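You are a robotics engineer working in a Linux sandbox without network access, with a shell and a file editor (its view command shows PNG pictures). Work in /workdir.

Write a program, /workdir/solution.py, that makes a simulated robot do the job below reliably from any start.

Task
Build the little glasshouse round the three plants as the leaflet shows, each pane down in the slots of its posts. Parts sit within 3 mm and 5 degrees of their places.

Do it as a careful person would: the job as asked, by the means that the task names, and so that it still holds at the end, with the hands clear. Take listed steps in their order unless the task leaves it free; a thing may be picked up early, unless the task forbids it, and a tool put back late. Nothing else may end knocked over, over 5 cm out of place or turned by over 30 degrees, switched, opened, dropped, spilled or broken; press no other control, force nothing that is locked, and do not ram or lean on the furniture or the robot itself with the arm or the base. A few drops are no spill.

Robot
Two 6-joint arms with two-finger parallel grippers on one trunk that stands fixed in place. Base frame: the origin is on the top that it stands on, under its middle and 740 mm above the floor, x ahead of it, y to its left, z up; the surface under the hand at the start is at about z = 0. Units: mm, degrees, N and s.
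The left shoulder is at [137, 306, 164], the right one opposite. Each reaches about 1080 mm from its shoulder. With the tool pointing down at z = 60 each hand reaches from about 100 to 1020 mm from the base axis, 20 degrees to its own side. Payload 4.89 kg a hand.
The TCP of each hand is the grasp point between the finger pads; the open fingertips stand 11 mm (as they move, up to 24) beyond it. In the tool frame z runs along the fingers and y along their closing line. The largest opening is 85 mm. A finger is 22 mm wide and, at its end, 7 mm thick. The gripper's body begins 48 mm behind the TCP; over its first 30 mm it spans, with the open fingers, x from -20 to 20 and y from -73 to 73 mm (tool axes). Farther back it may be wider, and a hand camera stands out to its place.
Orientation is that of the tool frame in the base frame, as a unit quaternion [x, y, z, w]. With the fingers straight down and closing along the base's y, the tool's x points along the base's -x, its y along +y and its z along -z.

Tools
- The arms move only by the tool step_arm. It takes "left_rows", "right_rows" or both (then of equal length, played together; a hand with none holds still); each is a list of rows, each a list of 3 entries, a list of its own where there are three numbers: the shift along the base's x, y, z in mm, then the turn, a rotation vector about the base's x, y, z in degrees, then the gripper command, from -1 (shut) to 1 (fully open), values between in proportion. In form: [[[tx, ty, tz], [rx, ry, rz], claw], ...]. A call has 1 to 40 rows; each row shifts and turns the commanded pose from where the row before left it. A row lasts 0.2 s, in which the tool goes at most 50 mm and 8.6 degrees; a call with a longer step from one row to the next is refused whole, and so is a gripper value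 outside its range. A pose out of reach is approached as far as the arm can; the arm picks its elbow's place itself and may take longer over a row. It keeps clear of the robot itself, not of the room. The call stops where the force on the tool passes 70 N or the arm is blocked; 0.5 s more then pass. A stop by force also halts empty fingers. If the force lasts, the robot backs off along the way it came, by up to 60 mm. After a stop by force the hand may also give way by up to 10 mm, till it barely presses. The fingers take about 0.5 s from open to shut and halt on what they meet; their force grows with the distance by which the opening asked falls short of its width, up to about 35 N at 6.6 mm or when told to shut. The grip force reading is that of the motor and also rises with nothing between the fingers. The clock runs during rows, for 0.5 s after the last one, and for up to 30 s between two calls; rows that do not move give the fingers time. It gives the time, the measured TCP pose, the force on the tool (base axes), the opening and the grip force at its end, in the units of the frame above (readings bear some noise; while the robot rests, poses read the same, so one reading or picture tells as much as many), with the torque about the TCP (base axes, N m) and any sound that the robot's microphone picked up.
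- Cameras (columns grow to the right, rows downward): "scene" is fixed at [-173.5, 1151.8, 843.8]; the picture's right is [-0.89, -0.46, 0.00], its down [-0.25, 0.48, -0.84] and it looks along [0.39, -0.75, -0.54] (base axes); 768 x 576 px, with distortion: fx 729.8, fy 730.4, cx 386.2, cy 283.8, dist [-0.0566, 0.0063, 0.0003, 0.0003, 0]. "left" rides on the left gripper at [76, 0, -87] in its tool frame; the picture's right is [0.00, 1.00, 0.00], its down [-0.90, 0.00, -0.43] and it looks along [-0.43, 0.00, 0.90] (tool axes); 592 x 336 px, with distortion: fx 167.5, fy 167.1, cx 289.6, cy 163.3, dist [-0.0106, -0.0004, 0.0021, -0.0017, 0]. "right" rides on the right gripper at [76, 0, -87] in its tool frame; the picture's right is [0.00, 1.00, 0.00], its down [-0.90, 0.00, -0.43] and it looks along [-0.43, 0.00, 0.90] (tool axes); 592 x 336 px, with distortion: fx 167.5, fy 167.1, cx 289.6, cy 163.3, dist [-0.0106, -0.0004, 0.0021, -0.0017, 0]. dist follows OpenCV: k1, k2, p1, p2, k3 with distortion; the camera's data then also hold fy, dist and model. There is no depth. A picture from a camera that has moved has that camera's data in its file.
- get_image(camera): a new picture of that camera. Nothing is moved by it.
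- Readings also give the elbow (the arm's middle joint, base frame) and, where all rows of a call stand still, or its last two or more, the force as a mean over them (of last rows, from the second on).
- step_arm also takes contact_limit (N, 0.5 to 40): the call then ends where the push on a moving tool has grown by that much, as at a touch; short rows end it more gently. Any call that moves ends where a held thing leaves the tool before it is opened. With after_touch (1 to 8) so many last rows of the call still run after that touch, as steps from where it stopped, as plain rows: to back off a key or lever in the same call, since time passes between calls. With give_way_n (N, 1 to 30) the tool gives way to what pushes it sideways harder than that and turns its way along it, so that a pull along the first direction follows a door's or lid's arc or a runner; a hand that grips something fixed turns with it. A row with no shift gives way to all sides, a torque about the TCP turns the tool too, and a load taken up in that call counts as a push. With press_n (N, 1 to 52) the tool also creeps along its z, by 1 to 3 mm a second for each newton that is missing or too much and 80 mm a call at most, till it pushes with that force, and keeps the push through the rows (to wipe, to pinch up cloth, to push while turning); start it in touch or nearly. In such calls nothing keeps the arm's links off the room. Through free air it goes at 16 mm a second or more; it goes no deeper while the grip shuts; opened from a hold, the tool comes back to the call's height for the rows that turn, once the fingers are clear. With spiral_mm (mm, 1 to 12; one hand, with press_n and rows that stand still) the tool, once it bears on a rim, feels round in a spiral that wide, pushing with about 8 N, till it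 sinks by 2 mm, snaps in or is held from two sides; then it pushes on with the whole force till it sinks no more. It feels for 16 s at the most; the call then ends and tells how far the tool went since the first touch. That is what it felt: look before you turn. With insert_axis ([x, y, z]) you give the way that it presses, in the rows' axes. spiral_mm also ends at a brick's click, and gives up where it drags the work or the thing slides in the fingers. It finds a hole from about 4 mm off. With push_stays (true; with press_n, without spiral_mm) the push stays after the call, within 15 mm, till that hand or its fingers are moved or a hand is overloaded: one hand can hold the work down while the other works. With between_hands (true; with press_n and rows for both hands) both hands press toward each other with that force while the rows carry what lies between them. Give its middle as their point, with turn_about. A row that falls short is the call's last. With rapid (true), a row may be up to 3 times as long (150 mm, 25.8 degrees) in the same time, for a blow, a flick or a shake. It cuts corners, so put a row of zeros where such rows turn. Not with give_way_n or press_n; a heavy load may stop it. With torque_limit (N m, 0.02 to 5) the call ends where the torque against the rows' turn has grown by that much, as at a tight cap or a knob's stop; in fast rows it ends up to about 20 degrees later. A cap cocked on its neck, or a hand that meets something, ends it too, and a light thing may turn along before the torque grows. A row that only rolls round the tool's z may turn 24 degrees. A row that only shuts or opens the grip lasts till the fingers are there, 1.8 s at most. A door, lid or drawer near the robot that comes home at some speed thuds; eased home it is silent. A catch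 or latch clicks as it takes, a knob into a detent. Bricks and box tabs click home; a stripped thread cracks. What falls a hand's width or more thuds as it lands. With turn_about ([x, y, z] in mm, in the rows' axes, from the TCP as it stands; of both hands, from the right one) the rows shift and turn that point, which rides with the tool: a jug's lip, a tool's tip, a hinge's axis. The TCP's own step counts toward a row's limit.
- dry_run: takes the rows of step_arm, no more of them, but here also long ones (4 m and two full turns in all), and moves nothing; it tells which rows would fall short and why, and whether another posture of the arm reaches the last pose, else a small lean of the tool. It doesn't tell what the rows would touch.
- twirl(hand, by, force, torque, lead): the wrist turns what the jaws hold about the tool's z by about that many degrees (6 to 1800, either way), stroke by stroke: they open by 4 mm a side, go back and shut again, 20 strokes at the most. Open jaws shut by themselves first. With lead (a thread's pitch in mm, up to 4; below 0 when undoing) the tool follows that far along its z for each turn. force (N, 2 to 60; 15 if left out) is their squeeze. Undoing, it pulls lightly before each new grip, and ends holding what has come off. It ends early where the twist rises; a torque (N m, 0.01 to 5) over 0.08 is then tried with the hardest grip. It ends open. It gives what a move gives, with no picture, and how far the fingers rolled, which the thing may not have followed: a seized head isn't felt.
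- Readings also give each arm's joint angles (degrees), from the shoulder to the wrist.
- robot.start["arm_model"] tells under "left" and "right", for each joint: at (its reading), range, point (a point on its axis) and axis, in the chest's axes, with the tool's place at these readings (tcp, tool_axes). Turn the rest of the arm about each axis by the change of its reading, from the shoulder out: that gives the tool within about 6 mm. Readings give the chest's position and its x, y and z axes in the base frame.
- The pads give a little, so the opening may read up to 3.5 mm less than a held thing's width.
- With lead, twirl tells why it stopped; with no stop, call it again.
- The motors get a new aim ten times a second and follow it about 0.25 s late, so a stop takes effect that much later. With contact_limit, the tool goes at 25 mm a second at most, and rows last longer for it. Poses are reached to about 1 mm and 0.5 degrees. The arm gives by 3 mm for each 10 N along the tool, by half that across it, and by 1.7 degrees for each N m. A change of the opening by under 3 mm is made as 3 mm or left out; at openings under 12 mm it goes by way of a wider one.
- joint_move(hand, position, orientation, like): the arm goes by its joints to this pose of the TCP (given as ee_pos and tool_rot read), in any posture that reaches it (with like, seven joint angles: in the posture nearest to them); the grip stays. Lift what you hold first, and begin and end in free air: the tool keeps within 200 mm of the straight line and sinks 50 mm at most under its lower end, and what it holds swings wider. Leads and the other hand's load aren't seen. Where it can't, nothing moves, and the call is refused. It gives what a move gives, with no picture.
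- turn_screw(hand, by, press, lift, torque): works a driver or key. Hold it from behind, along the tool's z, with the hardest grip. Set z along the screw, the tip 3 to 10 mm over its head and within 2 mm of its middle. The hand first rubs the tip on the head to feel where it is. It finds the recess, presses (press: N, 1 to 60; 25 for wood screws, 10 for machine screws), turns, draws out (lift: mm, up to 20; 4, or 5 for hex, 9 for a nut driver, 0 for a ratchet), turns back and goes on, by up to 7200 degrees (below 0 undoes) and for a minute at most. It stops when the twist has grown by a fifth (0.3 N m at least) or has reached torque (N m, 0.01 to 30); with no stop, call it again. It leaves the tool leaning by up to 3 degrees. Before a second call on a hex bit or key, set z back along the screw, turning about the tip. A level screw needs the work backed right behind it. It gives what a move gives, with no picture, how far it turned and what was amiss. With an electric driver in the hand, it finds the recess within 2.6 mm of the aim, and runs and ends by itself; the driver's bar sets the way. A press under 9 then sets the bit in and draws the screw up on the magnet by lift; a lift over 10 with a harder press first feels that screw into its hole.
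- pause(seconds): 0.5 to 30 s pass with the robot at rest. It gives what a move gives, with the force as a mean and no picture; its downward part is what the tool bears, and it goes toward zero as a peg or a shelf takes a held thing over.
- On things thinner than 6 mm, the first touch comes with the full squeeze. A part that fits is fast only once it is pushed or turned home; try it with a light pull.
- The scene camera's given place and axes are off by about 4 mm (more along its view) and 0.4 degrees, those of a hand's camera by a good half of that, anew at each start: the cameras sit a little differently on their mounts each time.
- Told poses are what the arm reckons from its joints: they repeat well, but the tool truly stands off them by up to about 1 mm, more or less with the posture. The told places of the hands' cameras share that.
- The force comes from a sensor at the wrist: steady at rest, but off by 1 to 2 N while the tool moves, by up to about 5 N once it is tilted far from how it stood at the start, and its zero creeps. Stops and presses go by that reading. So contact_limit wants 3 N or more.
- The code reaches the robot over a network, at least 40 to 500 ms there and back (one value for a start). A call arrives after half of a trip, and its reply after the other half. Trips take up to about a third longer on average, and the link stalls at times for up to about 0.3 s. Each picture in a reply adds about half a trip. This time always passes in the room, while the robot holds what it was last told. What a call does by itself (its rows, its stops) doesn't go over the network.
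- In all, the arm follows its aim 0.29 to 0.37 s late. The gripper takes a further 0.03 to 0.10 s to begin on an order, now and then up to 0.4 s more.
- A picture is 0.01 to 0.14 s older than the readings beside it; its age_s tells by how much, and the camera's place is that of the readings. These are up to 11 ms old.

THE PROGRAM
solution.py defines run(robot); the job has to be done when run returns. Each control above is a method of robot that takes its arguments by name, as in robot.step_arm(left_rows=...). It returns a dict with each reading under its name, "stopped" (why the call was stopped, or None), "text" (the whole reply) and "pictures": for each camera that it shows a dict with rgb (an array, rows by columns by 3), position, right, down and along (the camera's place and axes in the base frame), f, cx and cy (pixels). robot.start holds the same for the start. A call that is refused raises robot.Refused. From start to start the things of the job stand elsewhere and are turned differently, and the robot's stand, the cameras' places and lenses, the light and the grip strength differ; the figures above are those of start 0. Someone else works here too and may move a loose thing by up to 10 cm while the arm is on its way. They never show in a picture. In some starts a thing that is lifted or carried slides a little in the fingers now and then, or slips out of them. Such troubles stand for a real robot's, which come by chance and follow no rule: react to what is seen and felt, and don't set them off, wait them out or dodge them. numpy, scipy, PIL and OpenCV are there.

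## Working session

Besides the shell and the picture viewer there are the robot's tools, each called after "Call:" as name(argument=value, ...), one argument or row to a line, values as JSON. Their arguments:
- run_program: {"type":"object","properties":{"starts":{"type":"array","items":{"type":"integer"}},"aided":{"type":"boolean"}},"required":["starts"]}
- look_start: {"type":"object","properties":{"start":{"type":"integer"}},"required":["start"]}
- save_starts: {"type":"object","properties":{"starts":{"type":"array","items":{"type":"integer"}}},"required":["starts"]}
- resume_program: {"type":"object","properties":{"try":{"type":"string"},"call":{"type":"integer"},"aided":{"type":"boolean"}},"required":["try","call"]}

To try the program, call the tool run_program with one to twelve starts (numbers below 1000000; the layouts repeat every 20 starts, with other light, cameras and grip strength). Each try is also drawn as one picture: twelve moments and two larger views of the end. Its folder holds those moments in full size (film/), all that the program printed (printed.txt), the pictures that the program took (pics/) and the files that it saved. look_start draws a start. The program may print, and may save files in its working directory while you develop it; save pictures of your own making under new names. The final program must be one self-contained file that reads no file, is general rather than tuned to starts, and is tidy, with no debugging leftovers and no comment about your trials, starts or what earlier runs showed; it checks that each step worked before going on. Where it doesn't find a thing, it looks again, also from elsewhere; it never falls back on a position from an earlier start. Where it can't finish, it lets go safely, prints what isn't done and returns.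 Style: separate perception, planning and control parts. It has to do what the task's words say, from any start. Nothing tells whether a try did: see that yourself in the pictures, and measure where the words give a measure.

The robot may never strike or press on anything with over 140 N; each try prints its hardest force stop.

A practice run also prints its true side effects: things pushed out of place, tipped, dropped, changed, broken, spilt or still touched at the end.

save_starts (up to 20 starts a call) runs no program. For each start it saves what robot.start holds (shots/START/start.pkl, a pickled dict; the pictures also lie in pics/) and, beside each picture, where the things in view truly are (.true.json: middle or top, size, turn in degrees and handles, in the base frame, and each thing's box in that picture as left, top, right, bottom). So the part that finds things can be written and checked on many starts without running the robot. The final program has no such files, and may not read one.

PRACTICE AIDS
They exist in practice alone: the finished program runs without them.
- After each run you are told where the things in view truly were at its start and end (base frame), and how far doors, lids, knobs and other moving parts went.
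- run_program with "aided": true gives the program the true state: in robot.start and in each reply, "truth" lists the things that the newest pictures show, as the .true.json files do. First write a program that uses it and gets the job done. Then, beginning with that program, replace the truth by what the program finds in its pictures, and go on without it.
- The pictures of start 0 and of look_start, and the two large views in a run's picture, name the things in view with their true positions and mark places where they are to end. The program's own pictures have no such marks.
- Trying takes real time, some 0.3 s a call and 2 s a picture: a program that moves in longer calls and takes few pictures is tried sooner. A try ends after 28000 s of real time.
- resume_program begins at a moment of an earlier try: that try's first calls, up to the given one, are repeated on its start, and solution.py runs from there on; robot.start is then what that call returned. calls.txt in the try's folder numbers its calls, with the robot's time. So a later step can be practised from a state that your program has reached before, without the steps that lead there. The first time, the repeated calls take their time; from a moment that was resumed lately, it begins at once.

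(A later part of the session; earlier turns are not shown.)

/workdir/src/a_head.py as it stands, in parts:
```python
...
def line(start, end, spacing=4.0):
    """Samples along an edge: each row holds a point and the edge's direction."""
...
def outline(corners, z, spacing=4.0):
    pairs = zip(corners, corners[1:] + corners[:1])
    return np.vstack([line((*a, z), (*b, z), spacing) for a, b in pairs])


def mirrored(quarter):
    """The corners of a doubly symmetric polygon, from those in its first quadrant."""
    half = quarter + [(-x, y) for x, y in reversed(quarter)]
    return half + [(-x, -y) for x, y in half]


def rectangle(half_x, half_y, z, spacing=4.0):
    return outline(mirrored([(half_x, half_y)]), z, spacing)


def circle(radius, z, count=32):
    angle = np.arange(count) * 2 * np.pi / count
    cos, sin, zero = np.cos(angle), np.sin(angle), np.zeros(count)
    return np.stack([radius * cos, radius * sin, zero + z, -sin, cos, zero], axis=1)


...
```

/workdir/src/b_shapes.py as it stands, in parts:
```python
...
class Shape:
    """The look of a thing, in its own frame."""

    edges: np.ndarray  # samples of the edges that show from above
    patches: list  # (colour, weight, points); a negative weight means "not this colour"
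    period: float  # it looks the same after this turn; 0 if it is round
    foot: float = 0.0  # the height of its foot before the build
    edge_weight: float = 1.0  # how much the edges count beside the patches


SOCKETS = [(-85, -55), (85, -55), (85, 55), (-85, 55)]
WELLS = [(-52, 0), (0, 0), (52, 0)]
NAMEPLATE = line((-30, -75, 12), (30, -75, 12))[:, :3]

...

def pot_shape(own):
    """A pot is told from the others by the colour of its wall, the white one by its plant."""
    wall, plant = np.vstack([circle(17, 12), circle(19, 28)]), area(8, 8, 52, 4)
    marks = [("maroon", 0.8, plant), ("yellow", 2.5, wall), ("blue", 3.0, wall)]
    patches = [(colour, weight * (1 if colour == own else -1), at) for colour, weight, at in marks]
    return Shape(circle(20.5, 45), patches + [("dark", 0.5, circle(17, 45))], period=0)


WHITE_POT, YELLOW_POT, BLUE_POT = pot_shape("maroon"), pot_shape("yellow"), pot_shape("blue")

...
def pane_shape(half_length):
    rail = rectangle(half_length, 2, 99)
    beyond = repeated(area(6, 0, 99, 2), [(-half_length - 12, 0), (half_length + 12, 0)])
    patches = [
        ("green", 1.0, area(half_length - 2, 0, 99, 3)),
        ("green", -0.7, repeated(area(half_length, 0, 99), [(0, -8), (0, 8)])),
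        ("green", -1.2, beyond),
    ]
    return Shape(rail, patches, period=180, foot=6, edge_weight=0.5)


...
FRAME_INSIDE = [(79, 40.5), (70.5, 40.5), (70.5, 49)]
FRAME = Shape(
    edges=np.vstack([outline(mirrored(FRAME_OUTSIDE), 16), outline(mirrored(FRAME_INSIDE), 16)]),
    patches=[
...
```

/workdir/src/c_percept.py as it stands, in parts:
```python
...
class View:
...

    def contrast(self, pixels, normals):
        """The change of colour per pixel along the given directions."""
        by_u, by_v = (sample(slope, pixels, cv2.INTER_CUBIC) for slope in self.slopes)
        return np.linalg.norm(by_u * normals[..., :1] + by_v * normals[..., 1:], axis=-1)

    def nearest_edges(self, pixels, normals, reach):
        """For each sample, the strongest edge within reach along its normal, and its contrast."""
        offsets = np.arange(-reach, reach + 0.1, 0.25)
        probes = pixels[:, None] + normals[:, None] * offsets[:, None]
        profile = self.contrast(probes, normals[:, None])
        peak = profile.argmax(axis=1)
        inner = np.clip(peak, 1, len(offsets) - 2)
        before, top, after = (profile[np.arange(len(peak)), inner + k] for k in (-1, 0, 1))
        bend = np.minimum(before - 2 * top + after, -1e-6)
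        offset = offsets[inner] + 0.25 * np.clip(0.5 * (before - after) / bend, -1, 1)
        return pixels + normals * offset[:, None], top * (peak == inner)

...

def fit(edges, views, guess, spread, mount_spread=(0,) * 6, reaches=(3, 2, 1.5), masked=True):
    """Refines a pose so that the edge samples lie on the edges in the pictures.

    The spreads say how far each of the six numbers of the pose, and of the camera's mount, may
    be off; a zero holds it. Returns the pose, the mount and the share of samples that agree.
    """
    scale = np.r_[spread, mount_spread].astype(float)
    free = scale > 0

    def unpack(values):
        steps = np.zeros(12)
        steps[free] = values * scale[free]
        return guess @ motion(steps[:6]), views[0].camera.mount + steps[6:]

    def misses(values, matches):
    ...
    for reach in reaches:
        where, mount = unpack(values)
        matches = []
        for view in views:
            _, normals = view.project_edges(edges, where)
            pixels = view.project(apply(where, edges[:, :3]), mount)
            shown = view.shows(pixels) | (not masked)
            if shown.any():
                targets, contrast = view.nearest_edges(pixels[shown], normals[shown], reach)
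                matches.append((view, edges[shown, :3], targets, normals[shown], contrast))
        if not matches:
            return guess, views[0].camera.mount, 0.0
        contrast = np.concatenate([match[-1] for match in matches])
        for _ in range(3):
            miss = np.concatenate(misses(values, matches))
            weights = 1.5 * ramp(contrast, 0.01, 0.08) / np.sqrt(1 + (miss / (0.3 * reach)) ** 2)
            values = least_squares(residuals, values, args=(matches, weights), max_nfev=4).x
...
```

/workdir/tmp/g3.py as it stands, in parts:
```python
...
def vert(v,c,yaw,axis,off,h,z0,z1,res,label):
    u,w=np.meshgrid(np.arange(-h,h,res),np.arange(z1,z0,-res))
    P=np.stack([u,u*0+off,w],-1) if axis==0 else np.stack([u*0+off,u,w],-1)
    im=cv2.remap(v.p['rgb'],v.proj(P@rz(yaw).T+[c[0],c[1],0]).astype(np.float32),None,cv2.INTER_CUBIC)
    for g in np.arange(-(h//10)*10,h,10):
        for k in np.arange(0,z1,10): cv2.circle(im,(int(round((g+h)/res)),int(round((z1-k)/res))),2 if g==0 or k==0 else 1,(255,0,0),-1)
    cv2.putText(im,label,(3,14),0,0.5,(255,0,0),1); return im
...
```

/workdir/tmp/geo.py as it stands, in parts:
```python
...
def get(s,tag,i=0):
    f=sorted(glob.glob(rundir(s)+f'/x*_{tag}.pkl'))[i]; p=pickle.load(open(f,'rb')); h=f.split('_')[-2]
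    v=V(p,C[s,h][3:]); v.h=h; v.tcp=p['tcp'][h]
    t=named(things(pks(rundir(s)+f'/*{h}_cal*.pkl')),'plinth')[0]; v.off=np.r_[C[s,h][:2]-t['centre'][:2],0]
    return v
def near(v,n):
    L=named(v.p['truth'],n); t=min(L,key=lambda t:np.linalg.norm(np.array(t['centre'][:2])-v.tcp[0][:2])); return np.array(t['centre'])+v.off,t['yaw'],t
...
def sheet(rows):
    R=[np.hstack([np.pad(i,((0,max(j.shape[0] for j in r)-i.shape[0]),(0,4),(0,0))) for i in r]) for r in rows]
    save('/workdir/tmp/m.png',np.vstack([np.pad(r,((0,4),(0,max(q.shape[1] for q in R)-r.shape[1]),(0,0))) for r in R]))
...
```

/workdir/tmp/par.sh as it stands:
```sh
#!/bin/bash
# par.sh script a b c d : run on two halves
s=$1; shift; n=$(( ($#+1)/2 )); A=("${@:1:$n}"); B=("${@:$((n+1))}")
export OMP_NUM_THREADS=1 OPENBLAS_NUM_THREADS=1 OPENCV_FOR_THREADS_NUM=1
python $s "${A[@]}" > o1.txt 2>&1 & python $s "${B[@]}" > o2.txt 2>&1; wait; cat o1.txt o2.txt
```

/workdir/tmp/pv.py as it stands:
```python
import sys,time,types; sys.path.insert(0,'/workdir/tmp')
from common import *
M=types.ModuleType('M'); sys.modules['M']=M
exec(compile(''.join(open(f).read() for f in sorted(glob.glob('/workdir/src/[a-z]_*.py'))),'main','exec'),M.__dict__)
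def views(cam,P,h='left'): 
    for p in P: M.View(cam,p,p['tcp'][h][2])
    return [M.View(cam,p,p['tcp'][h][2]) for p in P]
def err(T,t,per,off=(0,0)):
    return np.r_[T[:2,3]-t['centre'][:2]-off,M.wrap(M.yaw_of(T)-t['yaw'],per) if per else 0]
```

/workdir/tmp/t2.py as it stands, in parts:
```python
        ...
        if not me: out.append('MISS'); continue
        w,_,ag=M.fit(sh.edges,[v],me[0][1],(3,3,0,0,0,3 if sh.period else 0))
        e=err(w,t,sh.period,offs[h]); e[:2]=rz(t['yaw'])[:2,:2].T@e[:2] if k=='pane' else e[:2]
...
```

```bash
cd /workdir/src && python - <<'E'
s=open('b_shapes.py').read()
s=s.replace('''    edge_weight: float = 1.0  # how much the edges count beside the patches
''','''    edge_weight: float = 1.0  # how much the edges count beside the patches
    ink: tuple = None  # how the colour changes into the thing; its outlines run anticlockwise


GREEN_INK = (-1.3, 2.0, -0.7)
''').replace('''-0.7)


SOCKETS''','''-0.7)
SOCKETS''')
s=s.replace('def pot_shape(own):','def pot_shape(own, ink):').replace('''Shape(circle(20.5, 45), patches + [("dark", 0.5, circle(17, 45))], period=0)''','''Shape(circle(20, 45), patches + [("dark", 0.5, circle(17, 45))], period=0, ink=ink)''')
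s=s.replace('''WHITE_POT, YELLOW_POT, BLUE_POT = pot_shape("maroon"), pot_shape("yellow"), pot_shape("blue")''','''WHITE_POT = pot_shape("maroon", ink=(-0.5, -0.5, -0.5))
YELLOW_POT = pot_shape("yellow", ink=(-0.7, -0.4, 0.9))
BLUE_POT = pot_shape("blue", ink=(1.0, 0.0, -1.2))''')
s=s.replace('''    rail = rectangle(half_length, 2, 99)
''','''    ends = [line((s * half_length, -s, 99), (s * half_length, s, 99), 0.25) for s in (-1, 1)]
    rail = np.vstack([rectangle(half_length, 2, 99), *ends])
''').replace("period=180, foot=6, edge_weight=0.5)","period=180, foot=6, edge_weight=0.5, ink=GREEN_INK)")
s=s.replace('''outline(mirrored(FRAME_INSIDE), 16)]),''','''outline(mirrored(FRAME_INSIDE)[::-1], 16)]),''')
open('b_shapes.py','w').write(s)
s=open('c_percept.py').read()
s=s.replace('''    def contrast(self, pixels, normals):
        """The change of colour per pixel along the given directions."""''','''    def contrast(self, pixels, normals, ink):
        """The change of colour per pixel along the normals: towards the ink's, or else any."""''')
s=s.replace('''        return np.linalg.norm(by_u * normals[..., :1] + by_v * normals[..., 1:], axis=-1)
''','''        change = by_u * normals[..., :1] + by_v * normals[..., 1:]
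        return np.linalg.norm(change, axis=-1) if ink is None else change @ ink
''')
s=s.replace("def nearest_edges(self, pixels, normals, reach):","def nearest_edges(self, pixels, normals, ink, reach):").replace("self.contrast(probes, normals[:, None])","self.contrast(probes, normals[:, None], ink)")
s=s.replace("def fit(edges, views,","def fit(shape, views,").replace("    scale = np.r_[spread, mount_spread].astype(float)","    edges, scale = shape.edges, np.r_[spread, mount_spread].astype(float)").replace("normals[shown], reach)","normals[shown], shape.ink, reach)")
open('c_percept.py','w').write(s)
E
cd ../tmp; sed -i 's/M.fit(sh.edges,\[v\],me\[0\]\[1\],(3,3,0,0,0,3 if/M.fit(sh,[v],me[0][1],(5,5,0,0,0,15 if/' t2.py; ./par.sh t2.py 0 1 2 4 5 7 | grep -v -A1 "frame\|roof" | grep -v "^--" | sed 's/[0-9.]*\/[0-9.]* //g' | grep -A1 "pot\|pane\|post" | grep -v "^--"
```

```text
0 pot a1.00(0.9 0.3 0.0) a0.44(1.1 0.6 0.0) a0.78(0.5 0.6 0.0) 
        a0.69(0.9 0.7 0.0) a0.78(0.8 -0.6 0.0) a0.81(0.3 -0.1 0.0)
0 post a0.90(-0.0 -0.1 1.5) a0.88(-0.0 0.3 0.6) a0.87(-0.2 -0.2 0.3) a0.90(0.7 0.1 -0.2) 
        a0.88(0.2 -0.2 1.3) a0.94(0.0 -0.3 0.2) a0.92(-0.1 -0.1 -0.5) a0.96(0.3 -0.4 1.0)
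0 pane a0.53(0.1 1.8 -0.2) a0.58(-0.6 2.3 -0.1) a0.65(0.0 2.2 -0.5) a0.81(-0.1 1.9 0.4) 
        a0.78(-0.1 1.6 -0.3) a0.85(-0.3 1.7 -0.1) a0.76(-0.1 1.9 -0.1) a0.93(-0.0 1.9 -0.0)
1 pot a0.97(-0.4 0.3 0.0) a0.47(0.7 -0.1 0.0) a0.75(0.5 1.1 0.0)
1 post a1.00(-0.7 1.3 0.6) a1.00(-0.4 1.7 0.4) a1.00(-0.7 1.5 0.5) a0.69(-1.3 2.0 -0.2) 
        a0.69(-0.6 1.1 0.2) a0.81(-0.3 1.3 -0.5) a0.75(-0.4 1.3 1.3) a0.67(-0.6 1.0 1.3)
1 pane a0.90(-0.5 1.1 0.2) a0.93(-0.7 1.2 -0.0) a0.94(-1.2 2.2 0.2) a0.75(-1.6 2.4 0.0) 
        a0.93(-1.0 1.9 -0.0) a1.00(-1.0 2.0 -0.0) a0.96(-2.0 2.6 0.1) a1.00(-1.9 2.5 0.3)
2 pot a0.97(0.1 -0.3 0.0) a0.44(1.2 -0.4 0.0) a0.66(-0.5 0.0 0.0) 
        a0.66(0.4 0.5 0.0) a0.88(1.2 0.5 0.0) a0.62(-0.1 -0.0 0.0)
2 post 
2 pane 
2 frame 
4 pot a0.97(-0.5 -0.2 0.0) a0.59(-0.1 -1.0 0.0) a0.66(-0.2 -0.5 0.0) 
        a0.59(-0.3 0.0 0.0) a0.81(-0.3 -0.2 0.0) a0.59(-0.2 -0.4 0.0)
4 post a1.00(0.1 -1.0 0.6) a1.00(-0.2 -0.9 0.4) a0.94(-0.8 -0.1 0.3) a0.69(-0.2 0.6 0.1) 
        a1.00(0.1 -0.8 0.2) a1.00(-0.2 -0.8 0.2) a0.73(-0.5 0.2 0.5) a0.56(0.0 0.0 -0.6)
4 pane a0.86(-0.4 1.0 0.4) a0.98(-0.3 1.1 0.4) a1.00(-0.5 1.8 0.3) a1.00(-0.2 1.7 0.1) 
        a0.90(-0.1 1.5 0.4) a1.00(0.2 1.3 0.3) a1.00(-0.2 2.1 0.2) a1.00(-0.3 1.7 0.4)
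5 pot a1.00(-0.3 0.0 0.0) a0.41(-0.8 1.4 0.0) a0.72(-0.5 -0.9 0.0) 
        a0.47(-0.7 -0.5 0.0) a0.66(-0.6 0.6 0.0) a0.66(-0.5 -0.5 0.0)
5 post a0.90(-0.0 -0.7 -0.1) a1.00(-0.3 -0.4 0.2) a1.00(-0.2 -0.0 -0.3) a0.73(-0.3 0.5 -0.3) 
        a0.69(-0.1 -0.7 -0.4) a0.87(-0.2 -0.6 -0.6) a1.00(-0.2 -0.5 0.2) a0.67(-0.1 0.6 -0.9)
5 pane a0.66(0.3 2.0 0.4) a0.56(-0.1 1.8 0.4) a0.74(1.0 2.0 0.6) a0.56(0.7 2.1 0.3) 
        a0.85(-0.2 1.9 0.4) a0.77(0.2 2.0 0.4) a0.94(1.2 1.9 0.4) a0.88(1.6 2.1 0.3)
7 pot a1.00(0.2 -0.0 0.0) a0.41(-0.0 -0.6 0.0) a0.59(0.1 -0.2 0.0)
7 post a1.00(0.1 -0.4 0.6) a1.00(0.4 0.7 0.3) a1.00(0.2 0.7 0.1) a0.83(0.5 0.8 0.8) 
        a0.83(0.1 -0.2 -0.5) a0.88(0.5 0.8 0.8) a0.79(-0.0 0.8 -0.6) a0.71(0.5 0.6 0.1)
7 pane a0.72(-0.8 2.6 0.0) a0.68(-0.4 1.9 0.2) a0.72(-1.0 2.2 -0.1) a0.88(-1.3 2.3 -0.2) 
        a1.00(-0.7 2.6 -0.1) a1.00(-0.9 1.9 -0.1) a0.96(-1.4 2.2 -0.0) a1.00(-1.6 2.5 -0.1)
```

```bash
cd /workdir/tmp && cat > g4.py <<'E'
from geo import *
exec(open('g3.py').read().split('rows=[]')[0].split('from geo import *')[1])
r=[]
for s,tag,i in((4,'postnear',1),(1,'postnear',0)):
    v=get(s,tag,i); c,y,t=near(v,'long pane'); d=rz(y).T@(v.pos-c); print(d)
    r.append(vert(v,c,y,0,2+2*np.sign(d[1]),90,70,115,.25,'pane'))
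sheet([r])
E
python g4.py
```

```text
[119.64855583 114.51710083 200.2       ]
[-34.63962357 122.694552   199.9       ]
```

View /workdir/tmp/m.png

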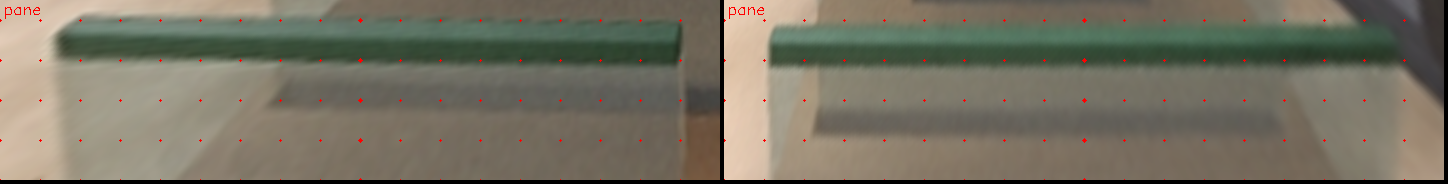

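```bash
cd /workdir && ls -la . src tmp dev && cat src/a_head.py src/b_shapes.py
```

```text
.:
total 44
drwxr-xr-x  9 agent agent 4096 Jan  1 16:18 .
drwxr-xr-x 22 root  root  4096 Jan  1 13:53 ..
drwxr-xr-x  2 agent agent 4096 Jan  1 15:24 dev
drwxr-xr-x  2 agent agent 4096 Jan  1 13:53 pics
drwxr-xr-x 33 agent agent 4096 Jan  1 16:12 runs
drwxr-xr-x 22 agent agent 4096 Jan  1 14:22 shots
-rw-r--r--  1 agent agent 5356 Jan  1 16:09 solution.py
drwxr-xr-x  2 agent agent 4096 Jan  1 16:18 src
drwxr-xr-x  3 agent agent 4096 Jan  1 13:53 start0
drwxr-xr-x  2 agent agent 4096 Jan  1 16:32 tmp

dev:
total 44
drwxr-xr-x 2 agent agent  4096 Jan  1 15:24 .
drwxr-xr-x 9 agent agent  4096 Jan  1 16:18 ..
-rw-r--r-- 1 agent agent  1739 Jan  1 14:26 e1.py
-rw-r--r-- 1 agent agent  1385 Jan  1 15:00 e2.py
-rw-r--r-- 1 agent agent  1913 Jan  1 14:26 explib.py
-rw-r--r-- 1 agent agent  8986 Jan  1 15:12 p1.py
-rw-r--r-- 1 agent agent 10134 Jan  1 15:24 p2.py

src:
total 28
drwxr-xr-x 2 agent agent  4096 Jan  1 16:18 .
drwxr-xr-x 9 agent agent  4096 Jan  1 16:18 ..
-rw-r--r-- 1 agent agent  3763 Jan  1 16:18 a_head.py
-rw-r--r-- 1 agent agent  3882 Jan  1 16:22 b_shapes.py
-rw-r--r-- 1 agent agent 12072 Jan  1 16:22 c_percept.py

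tmp:
total 14512
drwxr-xr-x 2 agent agent    4096 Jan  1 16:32 .
drwxr-xr-x 9 agent agent    4096 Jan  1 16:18 ..
-rw-r--r-- 1 agent agent 2113638 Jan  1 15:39 a.png
-rw-r--r-- 1 agent agent 1392878 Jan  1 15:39 b.png
-rw-r--r-- 1 agent agent    3589 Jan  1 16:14 cal.pkl
-rw-r--r-- 1 agent agent    2400 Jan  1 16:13 col.py
-rw-r--r-- 1 agent agent    2137 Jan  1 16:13 common.py
-rw-r--r-- 1 agent agent    3346 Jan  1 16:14 e1.py
-rw-r--r-- 1 agent agent     501 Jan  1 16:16 g2.py
-rw-r--r-- 1 agent agent    1292 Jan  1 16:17 g3.py
-rw-r--r-- 1 agent agent     306 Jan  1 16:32 g4.py
-rw-r--r-- 1 agent agent    2238 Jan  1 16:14 geo.py
-rw-r--r-- 1 agent agent     757 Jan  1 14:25 leaf.py
-rw-r--r-- 1 agent agent  190442 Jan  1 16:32 m.png
-rw-r--r-- 1 agent agent 2359579 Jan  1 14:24 m0.png
-rw-r--r-- 1 agent agent 2322765 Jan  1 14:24 m1.png
-rw-r--r-- 1 agent agent 1664968 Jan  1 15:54 m2.png
-rw-r--r-- 1 agent agent 2286068 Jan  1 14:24 m3.png
-rw-r--r-- 1 agent agent 2424679 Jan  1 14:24 m4.png
-rw-r--r-- 1 agent agent     531 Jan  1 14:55 mont.py
-rw-r--r-- 1 agent agent    1724 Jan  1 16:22 o1.txt
-rw-r--r-- 1 agent agent    2439 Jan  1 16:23 o2.txt
-rwxr-xr-x 1 agent agent     293 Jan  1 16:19 par.sh
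-rw-r--r-- 1 agent agent     487 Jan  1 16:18 pv.py
-rw-r--r-- 1 agent agent     755 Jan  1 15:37 slips.py
-rw-r--r-- 1 agent agent    1282 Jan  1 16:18 t1.py
-rw-r--r-- 1 agent agent    1609 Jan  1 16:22 t2.py
-rw-r--r-- 1 agent agent     424 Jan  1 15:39 v.py
"""Builds the little glasshouse round its three plants.

The steps are those of the leaflet: pots, corner posts, long panes, short panes, eaves frame and
roof. Each part is found with a hand camera, measured again in the fingers, lowered into its
place by touch, and looked at once more before the next one is fetched.

Units are mm, degrees and N. A pose is a 4 x 4 matrix. A part's own frame has its origin under
its middle, with x along its length and z up. The hand's frame has its origin at the TCP, with
z up the wrist and y along the closing line, so that the camera rides on its -x side.
"""

import itertools
import math
from dataclasses import dataclass, field

import cv2
import numpy as np
from scipy.optimize import least_squares
from scipy.spatial.transform import Rotation

# ======================================================================================
# Geometry
# ======================================================================================


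def pose(x=0.0, y=0.0, z=0.0, yaw=0.0):
    return motion([x, y, z, 0, 0, yaw])


def motion(step):
    """The pose for a shift and a rotation vector, given as six numbers."""
    matrix = np.eye(4)
    matrix[:3, :3] = Rotation.from_rotvec(np.radians(step[3:])).as_matrix()
    matrix[:3, 3] = step[:3]
    return matrix


def difference(first, second):
    """The six numbers that lead from the first pose to the second, in the first one's axes."""
    step = np.linalg.inv(first) @ second
    return np.r_[step[:3, 3], np.degrees(Rotation.from_matrix(step[:3, :3]).as_rotvec())]


def apply(matrix, points):
    return np.asarray(points, float) @ matrix[:3, :3].T + matrix[:3, 3]


def yaw_of(matrix):
    return math.degrees(math.atan2(matrix[1, 0], matrix[0, 0]))


def at_height(matrix, z):
    return pose(z=z - matrix[2, 3]) @ matrix


def distance(first, second):
    """The level distance between two poses."""
    return float(np.linalg.norm(first[:2, 3] - second[:2, 3]))


def wrap(angle, period=360.0):
    return (angle + period / 2) % period - period / 2


def ramp(value, zero, one):
    return np.clip((value - zero) / (one - zero), 0.0, 1.0)


def line(start, end, spacing=4.0):
    """Samples along an edge: each row holds a point and the edge's direction."""
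    start, end = np.array(start, float), np.array(end, float)
    length = np.linalg.norm(end - start)
    count = max(2, round(length / spacing))
    points = start + np.outer((np.arange(count) + 1) / (count + 1), end - start)
    return np.hstack([points, np.tile((end - start) / length, (count, 1))])


def outline(corners, z, spacing=4.0):
    pairs = zip(corners, corners[1:] + corners[:1])
    return np.vstack([line((*a, z), (*b, z), spacing) for a, b in pairs])


def mirrored(quarter):
    """The corners of a doubly symmetric polygon, from those in its first quadrant."""
    half = quarter + [(-x, y) for x, y in reversed(quarter)]
    return half + [(-x, -y) for x, y in half]


def rectangle(half_x, half_y, z, spacing=4.0):
    return outline(mirrored([(half_x, half_y)]), z, spacing)


def circle(radius, z, count=32):
    angle = np.arange(count) * 2 * np.pi / count
    cos, sin, zero = np.cos(angle), np.sin(angle), np.zeros(count)
    return np.stack([radius * cos, radius * sin, zero + z, -sin, cos, zero], axis=1)


def area(half_x, half_y, z, spacing=8.0):
    """Points that cover a level rectangle."""
    xs, ys = (np.linspace(-h, h, 1 + round(2 * h / spacing)) for h in (half_x, half_y))
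    return np.array([(x, y, z) for x in xs for y in ys])


def repeated(samples, offsets):
    """Copies of points or edge samples at several level offsets."""
    padding = samples.shape[1] - 2
    return np.vstack([samples + np.pad(np.array(o, float), (0, padding)) for o in offsets])


# ======================================================================================
# What the things look like
# ======================================================================================


@dataclass(eq=False)
class Shape:
    """The look of a thing, in its own frame."""

    edges: np.ndarray  # samples of the edges that show from above
    patches: list  # (colour, weight, points); a negative weight means "not this colour"
    period: float  # it looks the same after this turn; 0 if it is round
    foot: float = 0.0  # the height of its foot before the build
    edge_weight: float = 1.0  # how much the edges count beside the patches
    ink: tuple = None  # how the colour changes into the thing; its outlines run anticlockwise


GREEN_INK = (-1.3, 2.0, -0.7)
SOCKETS = [(-85, -55), (85, -55), (85, 55), (-85, 55)]
WELLS = [(-52, 0), (0, 0), (52, 0)]
NAMEPLATE = line((-30, -75, 12), (30, -75, 12))[:, :3]

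PLINTH = Shape(
    edges=rectangle(105, 75, 24),
    patches=[("slate", 1.0, area(95, 65, 24, 12)), ("slate", -1.0, rectangle(122, 92, 24, 12))],
    period=180,
)

LEAFLET_LEAN = 0.505  # how far its face leans back for each mm of height
LEAFLET = Shape(
    edges=np.vstack([line((0, -210, 0), (0, 210, 0), 10)]),
    patches=[("pale", 0.5, repeated(area(0, 200, z), [(12 + LEAFLET_LEAN * z, 0)])) for z in (0, 60)]
    + [("pale", -0.5, repeated(area(0, 200, 0), [(-14, 0)]))]
    + [("pale", -0.5, repeated(area(10, 5, 0), [(16, -226), (16, 226)]))],
    period=360,
    edge_weight=0.5,
)


def pot_shape(own, ink):
    """A pot is told from the others by the colour of its wall, the white one by its plant."""
    wall, plant = np.vstack([circle(17, 12), circle(19, 28)]), area(8, 8, 52, 4)
    marks = [("maroon", 0.8, plant), ("yellow", 2.5, wall), ("blue", 3.0, wall)]
    patches = [(colour, weight * (1 if colour == own else -1), at) for colour, weight, at in marks]
    return Shape(circle(20, 45), patches + [("dark", 0.5, circle(17, 45))], period=0, ink=ink)


WHITE_POT = pot_shape("maroon", ink=(-0.5, -0.5, -0.5))
YELLOW_POT = pot_shape("yellow", ink=(-0.7, -0.4, 0.9))
BLUE_POT = pot_shape("blue", ink=(1.0, 0.0, -1.2))

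POST_TOP = mirrored([(4.4, 3.2), (9.4, 3.2), (9.4, 9.4), (3.2, 9.4), (3.2, 4.4)])
POST_CORNERS = repeated(area(1, 1, 126, 2), [(0, 0)] + mirrored([(6.3, 6.3)]))
POST = Shape(
    edges=outline(POST_TOP, 126, 2),
    patches=[("metal", 0.5, POST_CORNERS), ("metal", -0.5, rectangle(16, 16, 126))],
    period=90,
    foot=7,
)


def pane_shape(half_length):
    ends = [line((s * half_length, -s, 99), (s * half_length, s, 99), 0.25) for s in (-1, 1)]
    rail = np.vstack([rectangle(half_length, 2, 99), *ends])
    beyond = repeated(area(6, 0, 99, 2), [(-half_length - 12, 0), (half_length + 12, 0)])
    patches = [
        ("green", 1.0, area(half_length - 2, 0, 99, 3)),
        ("green", -0.7, repeated(area(half_length, 0, 99), [(0, -8), (0, 8)])),
        ("green", -1.2, beyond),
    ]
    return Shape(rail, patches, period=180, foot=6, edge_weight=0.5, ink=GREEN_INK)


LONG_PANE = pane_shape(79)
SHORT_PANE = pane_shape(49)

FRAME_OUTSIDE = [(91, 40.5), (99.5, 40.5), (99.5, 69.5), (70.5, 69.5), (70.5, 61)]
FRAME_INSIDE = [(79, 40.5), (70.5, 40.5), (70.5, 49)]
FRAME = Shape(
    edges=np.vstack([outline(mirrored(FRAME_OUTSIDE), 16), outline(mirrored(FRAME_INSIDE)[::-1], 16)]),
    patches=[
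        ("green", 0.6, rectangle(85, 55, 16)),
        ("green", 0.4, repeated(area(8, 8, 16), SOCKETS)),
        ("green", -1.0, area(60, 32, 16)),
    ],
    period=180,
    edge_weight=0.5,
)

RIDGE = np.vstack([line((s * 36, y, 59), (s * 90, y, 59)) for s in (-1, 1) for y in (-2.5, 2.5)])
ROOF = Shape(
    edges=np.vstack([rectangle(95, 65, 10), RIDGE, rectangle(24.7, 6.8, 78, 3)]),
    patches=[("yellow", 1.0, area(20, 3, 78, 4)), ("green", 1.0, rectangle(92, 62, 10))],
    period=180,
)
```

```bash
cd /workdir && cat src/c_percept.py && cat tmp/pv.py tmp/common.py
```

```text
# ======================================================================================
# Perception
# ======================================================================================

WORK_AREA = ((70, 680), (-540, 540))  # the part of the table within the arms' reach
FINGERTIP_ROW = 180  # the gripper shows only below this row of a hand camera's picture


class Camera:
    """A hand camera, with what has been learnt about its mount and its colour cast."""

    def __init__(self):
        self.mount = np.zeros(6)  # correction of its told pose, in its own axes
        self.calibrated = False
        self.table_colours = []

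    def table_colour(self):
        return np.median(self.table_colours, axis=0)


class View:
    """One picture of a hand camera."""

    def __init__(self, camera, picture, gap):
        self.camera, self.picture, self.gap = camera, picture, gap
        self.position = np.array(picture["position"], float)
        self.axes = np.array([picture[key] for key in ("right", "down", "along")], float)
        rgb = cv2.GaussianBlur(np.asarray(picture["rgb"], np.float32), (0, 0), 0.6)
        self._note_table_colour(rgb)
        self.image = ((rgb + 2) / (camera.table_colour() + 2)).astype(np.float32)
        self.slopes = [cv2.Scharr(self.image, -1, *order) / 32 for order in ((1, 0), (0, 1))]
        self.colours = self._classify()
        self.open_view = self._mask_gripper()

    def _note_table_colour(self, rgb):
        pixels = self.project(area(230, 450, 0, 10) + (330, 0, 0))
        inside = (pixels >= 0).all(axis=1) & (pixels < (rgb.shape[1], FINGERTIP_ROW)).all(axis=1)
        seen = rgb[pixels[inside, 1].astype(int), pixels[inside, 0].astype(int)]
        if len(seen) > 50:
            ranked = seen[np.argsort(seen.sum(axis=1))]
            self.camera.table_colours.append(np.median(ranked[len(seen) // 2 :], axis=0))

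    def _classify(self):
        """How well each pixel fits each colour, judged against the wood of the table."""
        red, green, blue = np.moveaxis(np.log(self.image), 2, 0)
        light, warm, tint = (red + green + blue) / 3, red - blue, green - (red + blue) / 2
        neutral = ramp(np.abs(tint + 0.03), 0.14, 0.07) * ramp(warm, -0.6, -0.45)
        return {
            "slate": neutral * ramp(warm, -0.12, -0.22) * ramp(light, -0.1, -0.3),
            "pale": neutral * ramp(warm, -0.06, -0.14) * ramp(light, -0.6, -0.35),
            "metal": neutral * ramp(warm, -0.06, -0.18) * ramp(light, -0.9, -0.6),
            "green": ramp(tint - 0.5 * np.maximum(warm, 0), 0.04, 0.16),
            "yellow": ramp(warm, 0.3, 0.6) * ramp(tint, 0.06, 0.16),
            "blue": ramp(warm, -0.36, -0.52) * ramp(tint, 0.06, 0.0),
            "maroon": ramp(tint, -0.08, -0.18) * ramp(light, -0.4, -0.7),
            "dark": ramp(light, -0.3, -0.8),
        }

    def _mask_gripper(self):
        """1 where the picture shows the room, 0 on the gripper and along the border."""
        mask = np.zeros(self.image.shape[:2], np.float32)
        mask[3:-3, 3:-3] = 1
        inner, top = 0.65 * self.gap, FINGERTIP_ROW
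        finger = [(inner - 2, top), (inner + 22, top), (inner + 42, 224), (inner + 85, 226)]
        finger += [(250, 336), (0, 336), (0, 268), (inner - 2, 268)]
        middle = self.picture["cx"] + 1.3 * self.camera.mount[0]
        for side in (-1, 1):
            cv2.fillPoly(mask, [np.int32([(middle + side * u, v) for u, v in finger])], 0)
        return mask

    def project(self, points, mount=None):
        """The pixels of points in the base frame; points behind the camera land far outside."""
        mount = self.camera.mount if mount is None else mount
        local = apply(motion(mount), (points - self.position) @ self.axes.T)
        depth = np.maximum(local[..., 2], 1e-3)
        x, y = (np.clip(local[..., axis] / depth, -3, 3) for axis in (0, 1))
        k1, k2, p1, p2, k3 = self.picture["dist"]
        r2 = x * x + y * y
        radial = 1 + r2 * (k1 + r2 * (k2 + r2 * k3))
        u = x * radial + 2 * p1 * x * y + p2 * (r2 + 2 * x * x)
        v = y * radial + p1 * (r2 + 2 * y * y) + 2 * p2 * x * y
        lens = self.picture
        return np.stack([lens["f"] * u + lens["cx"], lens["fy"] * v + lens["cy"]], axis=-1)

    def project_edges(self, edges, where):
        """The pixels and pixel normals of a thing's edge samples."""
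        pixels = self.project(apply(where, edges[:, :3]))
        along = self.project(apply(where, edges[:, :3] + edges[:, 3:])) - pixels
        along /= np.linalg.norm(along, axis=1, keepdims=True) + 1e-9
        return pixels, along[:, ::-1] * (1, -1)

    def contrast(self, pixels, normals, ink):
        """The change of colour per pixel along the normals: towards the ink's, or else any."""
        by_u, by_v = (sample(slope, pixels, cv2.INTER_CUBIC) for slope in self.slopes)
        change = by_u * normals[..., :1] + by_v * normals[..., 1:]
        return np.linalg.norm(change, axis=-1) if ink is None else change @ ink

    def nearest_edges(self, pixels, normals, ink, reach):
        """For each sample, the strongest edge within reach along its normal, and its contrast."""
        offsets = np.arange(-reach, reach + 0.1, 0.25)
        probes = pixels[:, None] + normals[:, None] * offsets[:, None]
        profile = self.contrast(probes, normals[:, None], ink)
        peak = profile.argmax(axis=1)
        inner = np.clip(peak, 1, len(offsets) - 2)
        before, top, after = (profile[np.arange(len(peak)), inner + k] for k in (-1, 0, 1))
        bend = np.minimum(before - 2 * top + after, -1e-6)
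        offset = offsets[inner] + 0.25 * np.clip(0.5 * (before - after) / bend, -1, 1)
        return pixels + normals * offset[:, None], top * (peak == inner)

    def shows(self, pixels):
        return sample(self.open_view, pixels) > 0.99

    def share(self, colour, points):
        """How much of the given points has this colour, or None if they are out of sight."""
        pixels = self.project(points)
        shown = self.shows(pixels)
        return float(sample(self.colours[colour], pixels)[shown].mean()) if shown.any() else None


def sample(image, pixels, interpolation=cv2.INTER_LINEAR):
    grid = np.float32(pixels if pixels.ndim == 3 else pixels[None])
    values = cv2.remap(image, grid, None, interpolation)
    return values if pixels.ndim == 3 else values[0]


def edge_field(image):
    """Two maps that tell the direction of the edges in an image, as its doubled angle."""
    by_x, by_y = (cv2.Scharr(image, -1, *order) / 32 for order in ((1, 0), (0, 1)))
    xx, yy, xy = ((a * b).sum(axis=2) for a, b in ((by_x, by_x), (by_y, by_y), (by_x, by_y)))
    scale = xx + yy + 0.04**2
    return {"cos": (yy - xx) / scale, "sin": -2 * xy / scale}


def level_maps(views, xs, ys, z, names):
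    """Maps of a level plane seen from above, as the mean over all views that show each spot."""
    points = np.stack([*np.meshgrid(xs, ys), np.full((len(ys), len(xs)), z)], axis=-1)
    sums, count = dict.fromkeys(names, 0), 0
    for view in views:
        pixels = view.project(points)
        shown = np.float32(view.shows(pixels))
        maps = edge_field(sample(view.image, pixels)) if "cos" in names else {}
        for name in names:
            layer = maps[name] if name in maps else sample(view.colours[name], pixels)
            sums[name] = sums[name] + layer * shown
        count = count + shown
    return {name: np.float32(total / np.maximum(count, 1)) for name, total in sums.items()}


def template(shape, yaw):
    """What speaks for a shape at this yaw, as (map name, height, level points, weights)."""
    angle = 2 * (np.arctan2(shape.edges[:, 4], shape.edges[:, 3]) + math.radians(yaw))
    weight = shape.edge_weight / len(angle)
    terms = [("cos", weight * np.cos(angle), shape.edges), ("sin", weight * np.sin(angle), shape.edges)]
    for colour, weight, points in shape.patches:
        terms.append((colour, np.full(len(points), weight / len(points)), points))
    for name, weights, points in terms:
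        for z in np.unique(points[:, 2]):
            level = points[:, 2] == z
            yield name, z, apply(pose(yaw=yaw), points[level, :3])[:, :2], weights[level]


def search(shape, views, region, step, foot=None, yaws=None):
    """The best upright poses of a shape within a region, as (score, pose), best first."""
    foot = shape.foot if foot is None else foot
    wanted, radius = {}, 0
    for name, z, points, _ in template(shape, 0):
        wanted.setdefault(z, set()).add(name)
        radius = max(radius, np.linalg.norm(points, axis=1).max())
    if yaws is None:
        yaws = np.arange(0, shape.period or 1, math.degrees(min(1.5 * step / radius, 0.15)))
    margin = math.ceil(radius / step) + 1
    xs, ys = (low + step * np.arange(-margin, (high - low) / step + margin) for low, high in region)
    maps = {z: level_maps(views, xs, ys, foot + z, names) for z, names in wanted.items()}

    scores = []
    for yaw in yaws:
        score = 0
        for name, z, points, weights in template(shape, yaw):
            cells = np.round(points / step).astype(int) + margin
            kernel = np.zeros((2 * margin + 1, 2 * margin + 1), np.float32)
            np.add.at(kernel, (cells[:, 1], cells[:, 0]), weights)
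            score = score + cv2.matchTemplate(maps[z][name], kernel, cv2.TM_CCORR)
        scores.append(score)
    best, best_yaw = np.max(scores, axis=0), np.asarray(yaws)[np.argmax(scores, axis=0)]

    window = np.ones((2 * round(15 / step) + 1,) * 2, np.uint8)
    rows, columns = np.nonzero(best >= cv2.dilate(best, window))
    peaks = sorted(zip(rows, columns), key=lambda cell: -best[cell])[:12]
    return [
        (float(best[r, c]), pose(xs[c + margin], ys[r + margin], foot, best_yaw[r, c]))
        for r, c in peaks
    ]


def around(where, radius):
    return [(middle - radius, middle + radius) for middle in where[:2, 3]]


def fit(shape, views, guess, spread, mount_spread=(0,) * 6, reaches=(3, 2, 1.5), masked=True):
    """Refines a pose so that the edge samples lie on the edges in the pictures.

    The spreads say how far each of the six numbers of the pose, and of the camera's mount, may
    be off; a zero holds it. Returns the pose, the mount and the share of samples that agree.
    """
    edges, scale = shape.edges, np.r_[spread, mount_spread].astype(float)
    free = scale > 0

    def unpack(values):
        steps = np.zeros(12)
        steps[free] = values * scale[free]
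        return guess @ motion(steps[:6]), views[0].camera.mount + steps[6:]

    def misses(values, matches):
        where, mount = unpack(values)
        return [
            ((view.project(apply(where, points), mount) - targets) * normals).sum(axis=1)
            for view, points, targets, normals, _ in matches
        ]

    def residuals(values, matches, weights):
        return np.r_[np.concatenate(misses(values, matches)) * weights, values]

    values = np.zeros(free.sum())
    for reach in reaches:
        where, mount = unpack(values)
        matches = []
        for view in views:
            _, normals = view.project_edges(edges, where)
            pixels = view.project(apply(where, edges[:, :3]), mount)
            shown = view.shows(pixels) | (not masked)
            if shown.any():
                targets, contrast = view.nearest_edges(pixels[shown], normals[shown], shape.ink, reach)
                matches.append((view, edges[shown, :3], targets, normals[shown], contrast))
        if not matches:
            return guess, views[0].camera.mount, 0.0
        contrast = np.concatenate([match[-1] for match in matches])
        for _ in range(3):
            miss = np.concatenate(misses(values, matches))
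            weights = 1.5 * ramp(contrast, 0.01, 0.08) / np.sqrt(1 + (miss / (0.3 * reach)) ** 2)
            values = least_squares(residuals, values, args=(matches, weights), max_nfev=4).x
    agree = (np.abs(np.concatenate(misses(values, matches))) < 0.7) & (contrast > 0.02)
    return (*unpack(values), agree.sum() / max(len(agree), len(edges) / 4))


import sys,time,types; sys.path.insert(0,'/workdir/tmp')
from common import *
M=types.ModuleType('M'); sys.modules['M']=M
exec(compile(''.join(open(f).read() for f in sorted(glob.glob('/workdir/src/[a-z]_*.py'))),'main','exec'),M.__dict__)
def views(cam,P,h='left'): 
    for p in P: M.View(cam,p,p['tcp'][h][2])
    return [M.View(cam,p,p['tcp'][h][2]) for p in P]
def err(T,t,per,off=(0,0)):
    return np.r_[T[:2,3]-t['centre'][:2]-off,M.wrap(M.yaw_of(T)-t['yaw'],per) if per else 0]
import pickle, json, numpy as np, cv2
def load(s): return pickle.load(open(f'/workdir/shots/{s}/start.pkl','rb'))
def truth(s):
    T={}
    for c in ['scene','left','right']:
        for t in json.load(open(f'/workdir/shots/{s}/pics/000_{c}.true.json'))['things']:
            T.setdefault((t['name'],tuple(t['centre'])),t)
    return list(T.values())
def proj(p,P):
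    P=np.asarray(P,float); d=P-np.asarray(p['position'])
    z=d@np.asarray(p['along']); x=d@np.asarray(p['right'])/z; y=d@np.asarray(p['down'])/z
    k1,k2,p1,p2,k3=p['dist']; r=x*x+y*y; q=1+r*(k1+r*(k2+r*k3))
    u=x*q+2*p1*x*y+p2*(r+2*x*x); v=y*q+p1*(r+2*y*y)+2*p2*x*y
    return np.stack([p['f']*u+p['cx'],p['fy']*v+p['cy']],-1)
def rz(a):
    a=np.radians(a); return np.array([[np.cos(a),-np.sin(a),0],[np.sin(a),np.cos(a),0],[0,0,1]])
def ortho(p,c,yaw,z,hx,hy,res,grid=10):
    u,v=np.meshgrid(np.arange(-hx,hx,res),np.arange(hy,-hy,-res))
    P=np.stack([u,v,u*0],-1)@rz(yaw).T+np.array([c[0],c[1],z])
    q=proj(p,P).astype(np.float32)
    im=cv2.remap(p['rgb'],q[...,0],q[...,1],cv2.INTER_CUBIC)
    if grid:
        for g in np.arange(-(hx//grid)*grid,hx,grid):
            x=int(round((g+hx)/res)); cv2.line(im,(x,0),(x,8),(255,0,0),1); cv2.putText(im,'%d'%g,(x-10,20),0,0.35,(255,0,0),1)
            for k in np.arange(-(hy//grid)*grid,hy,grid):
                y=int(round((hy-k)/res)); cv2.circle(im,(x,y),1,(255,0,0),-1)
        for k in np.arange(-(hy//grid)*grid,hy,grid):
            y=int(round((hy-k)/res)); cv2.putText(im,'%d'%k,(0,y+4),0,0.35,(255,0,0),1)
    return im
def pk(f):
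    import glob
    return pickle.load(open(sorted(glob.glob(f))[0],'rb'))
def save(n,im): cv2.imwrite(n,np.ascontiguousarray(im[...,::-1]))
import glob
def pks(f): return [pickle.load(open(g,'rb')) for g in sorted(glob.glob(f))]
def rundir(s): return sorted(glob.glob(f'/workdir/runs/00[689]_start{s}'))[-1]
def things(P):
    T={}
    for p in P:
        for t in p['truth'] or []: T.setdefault((t['name'],tuple(t['centre'])),t)
    return list(T.values())
def named(T,n): return [t for t in T if (t['name']==n or (n in t['name'] and 'holder' not in t['name']))]
```

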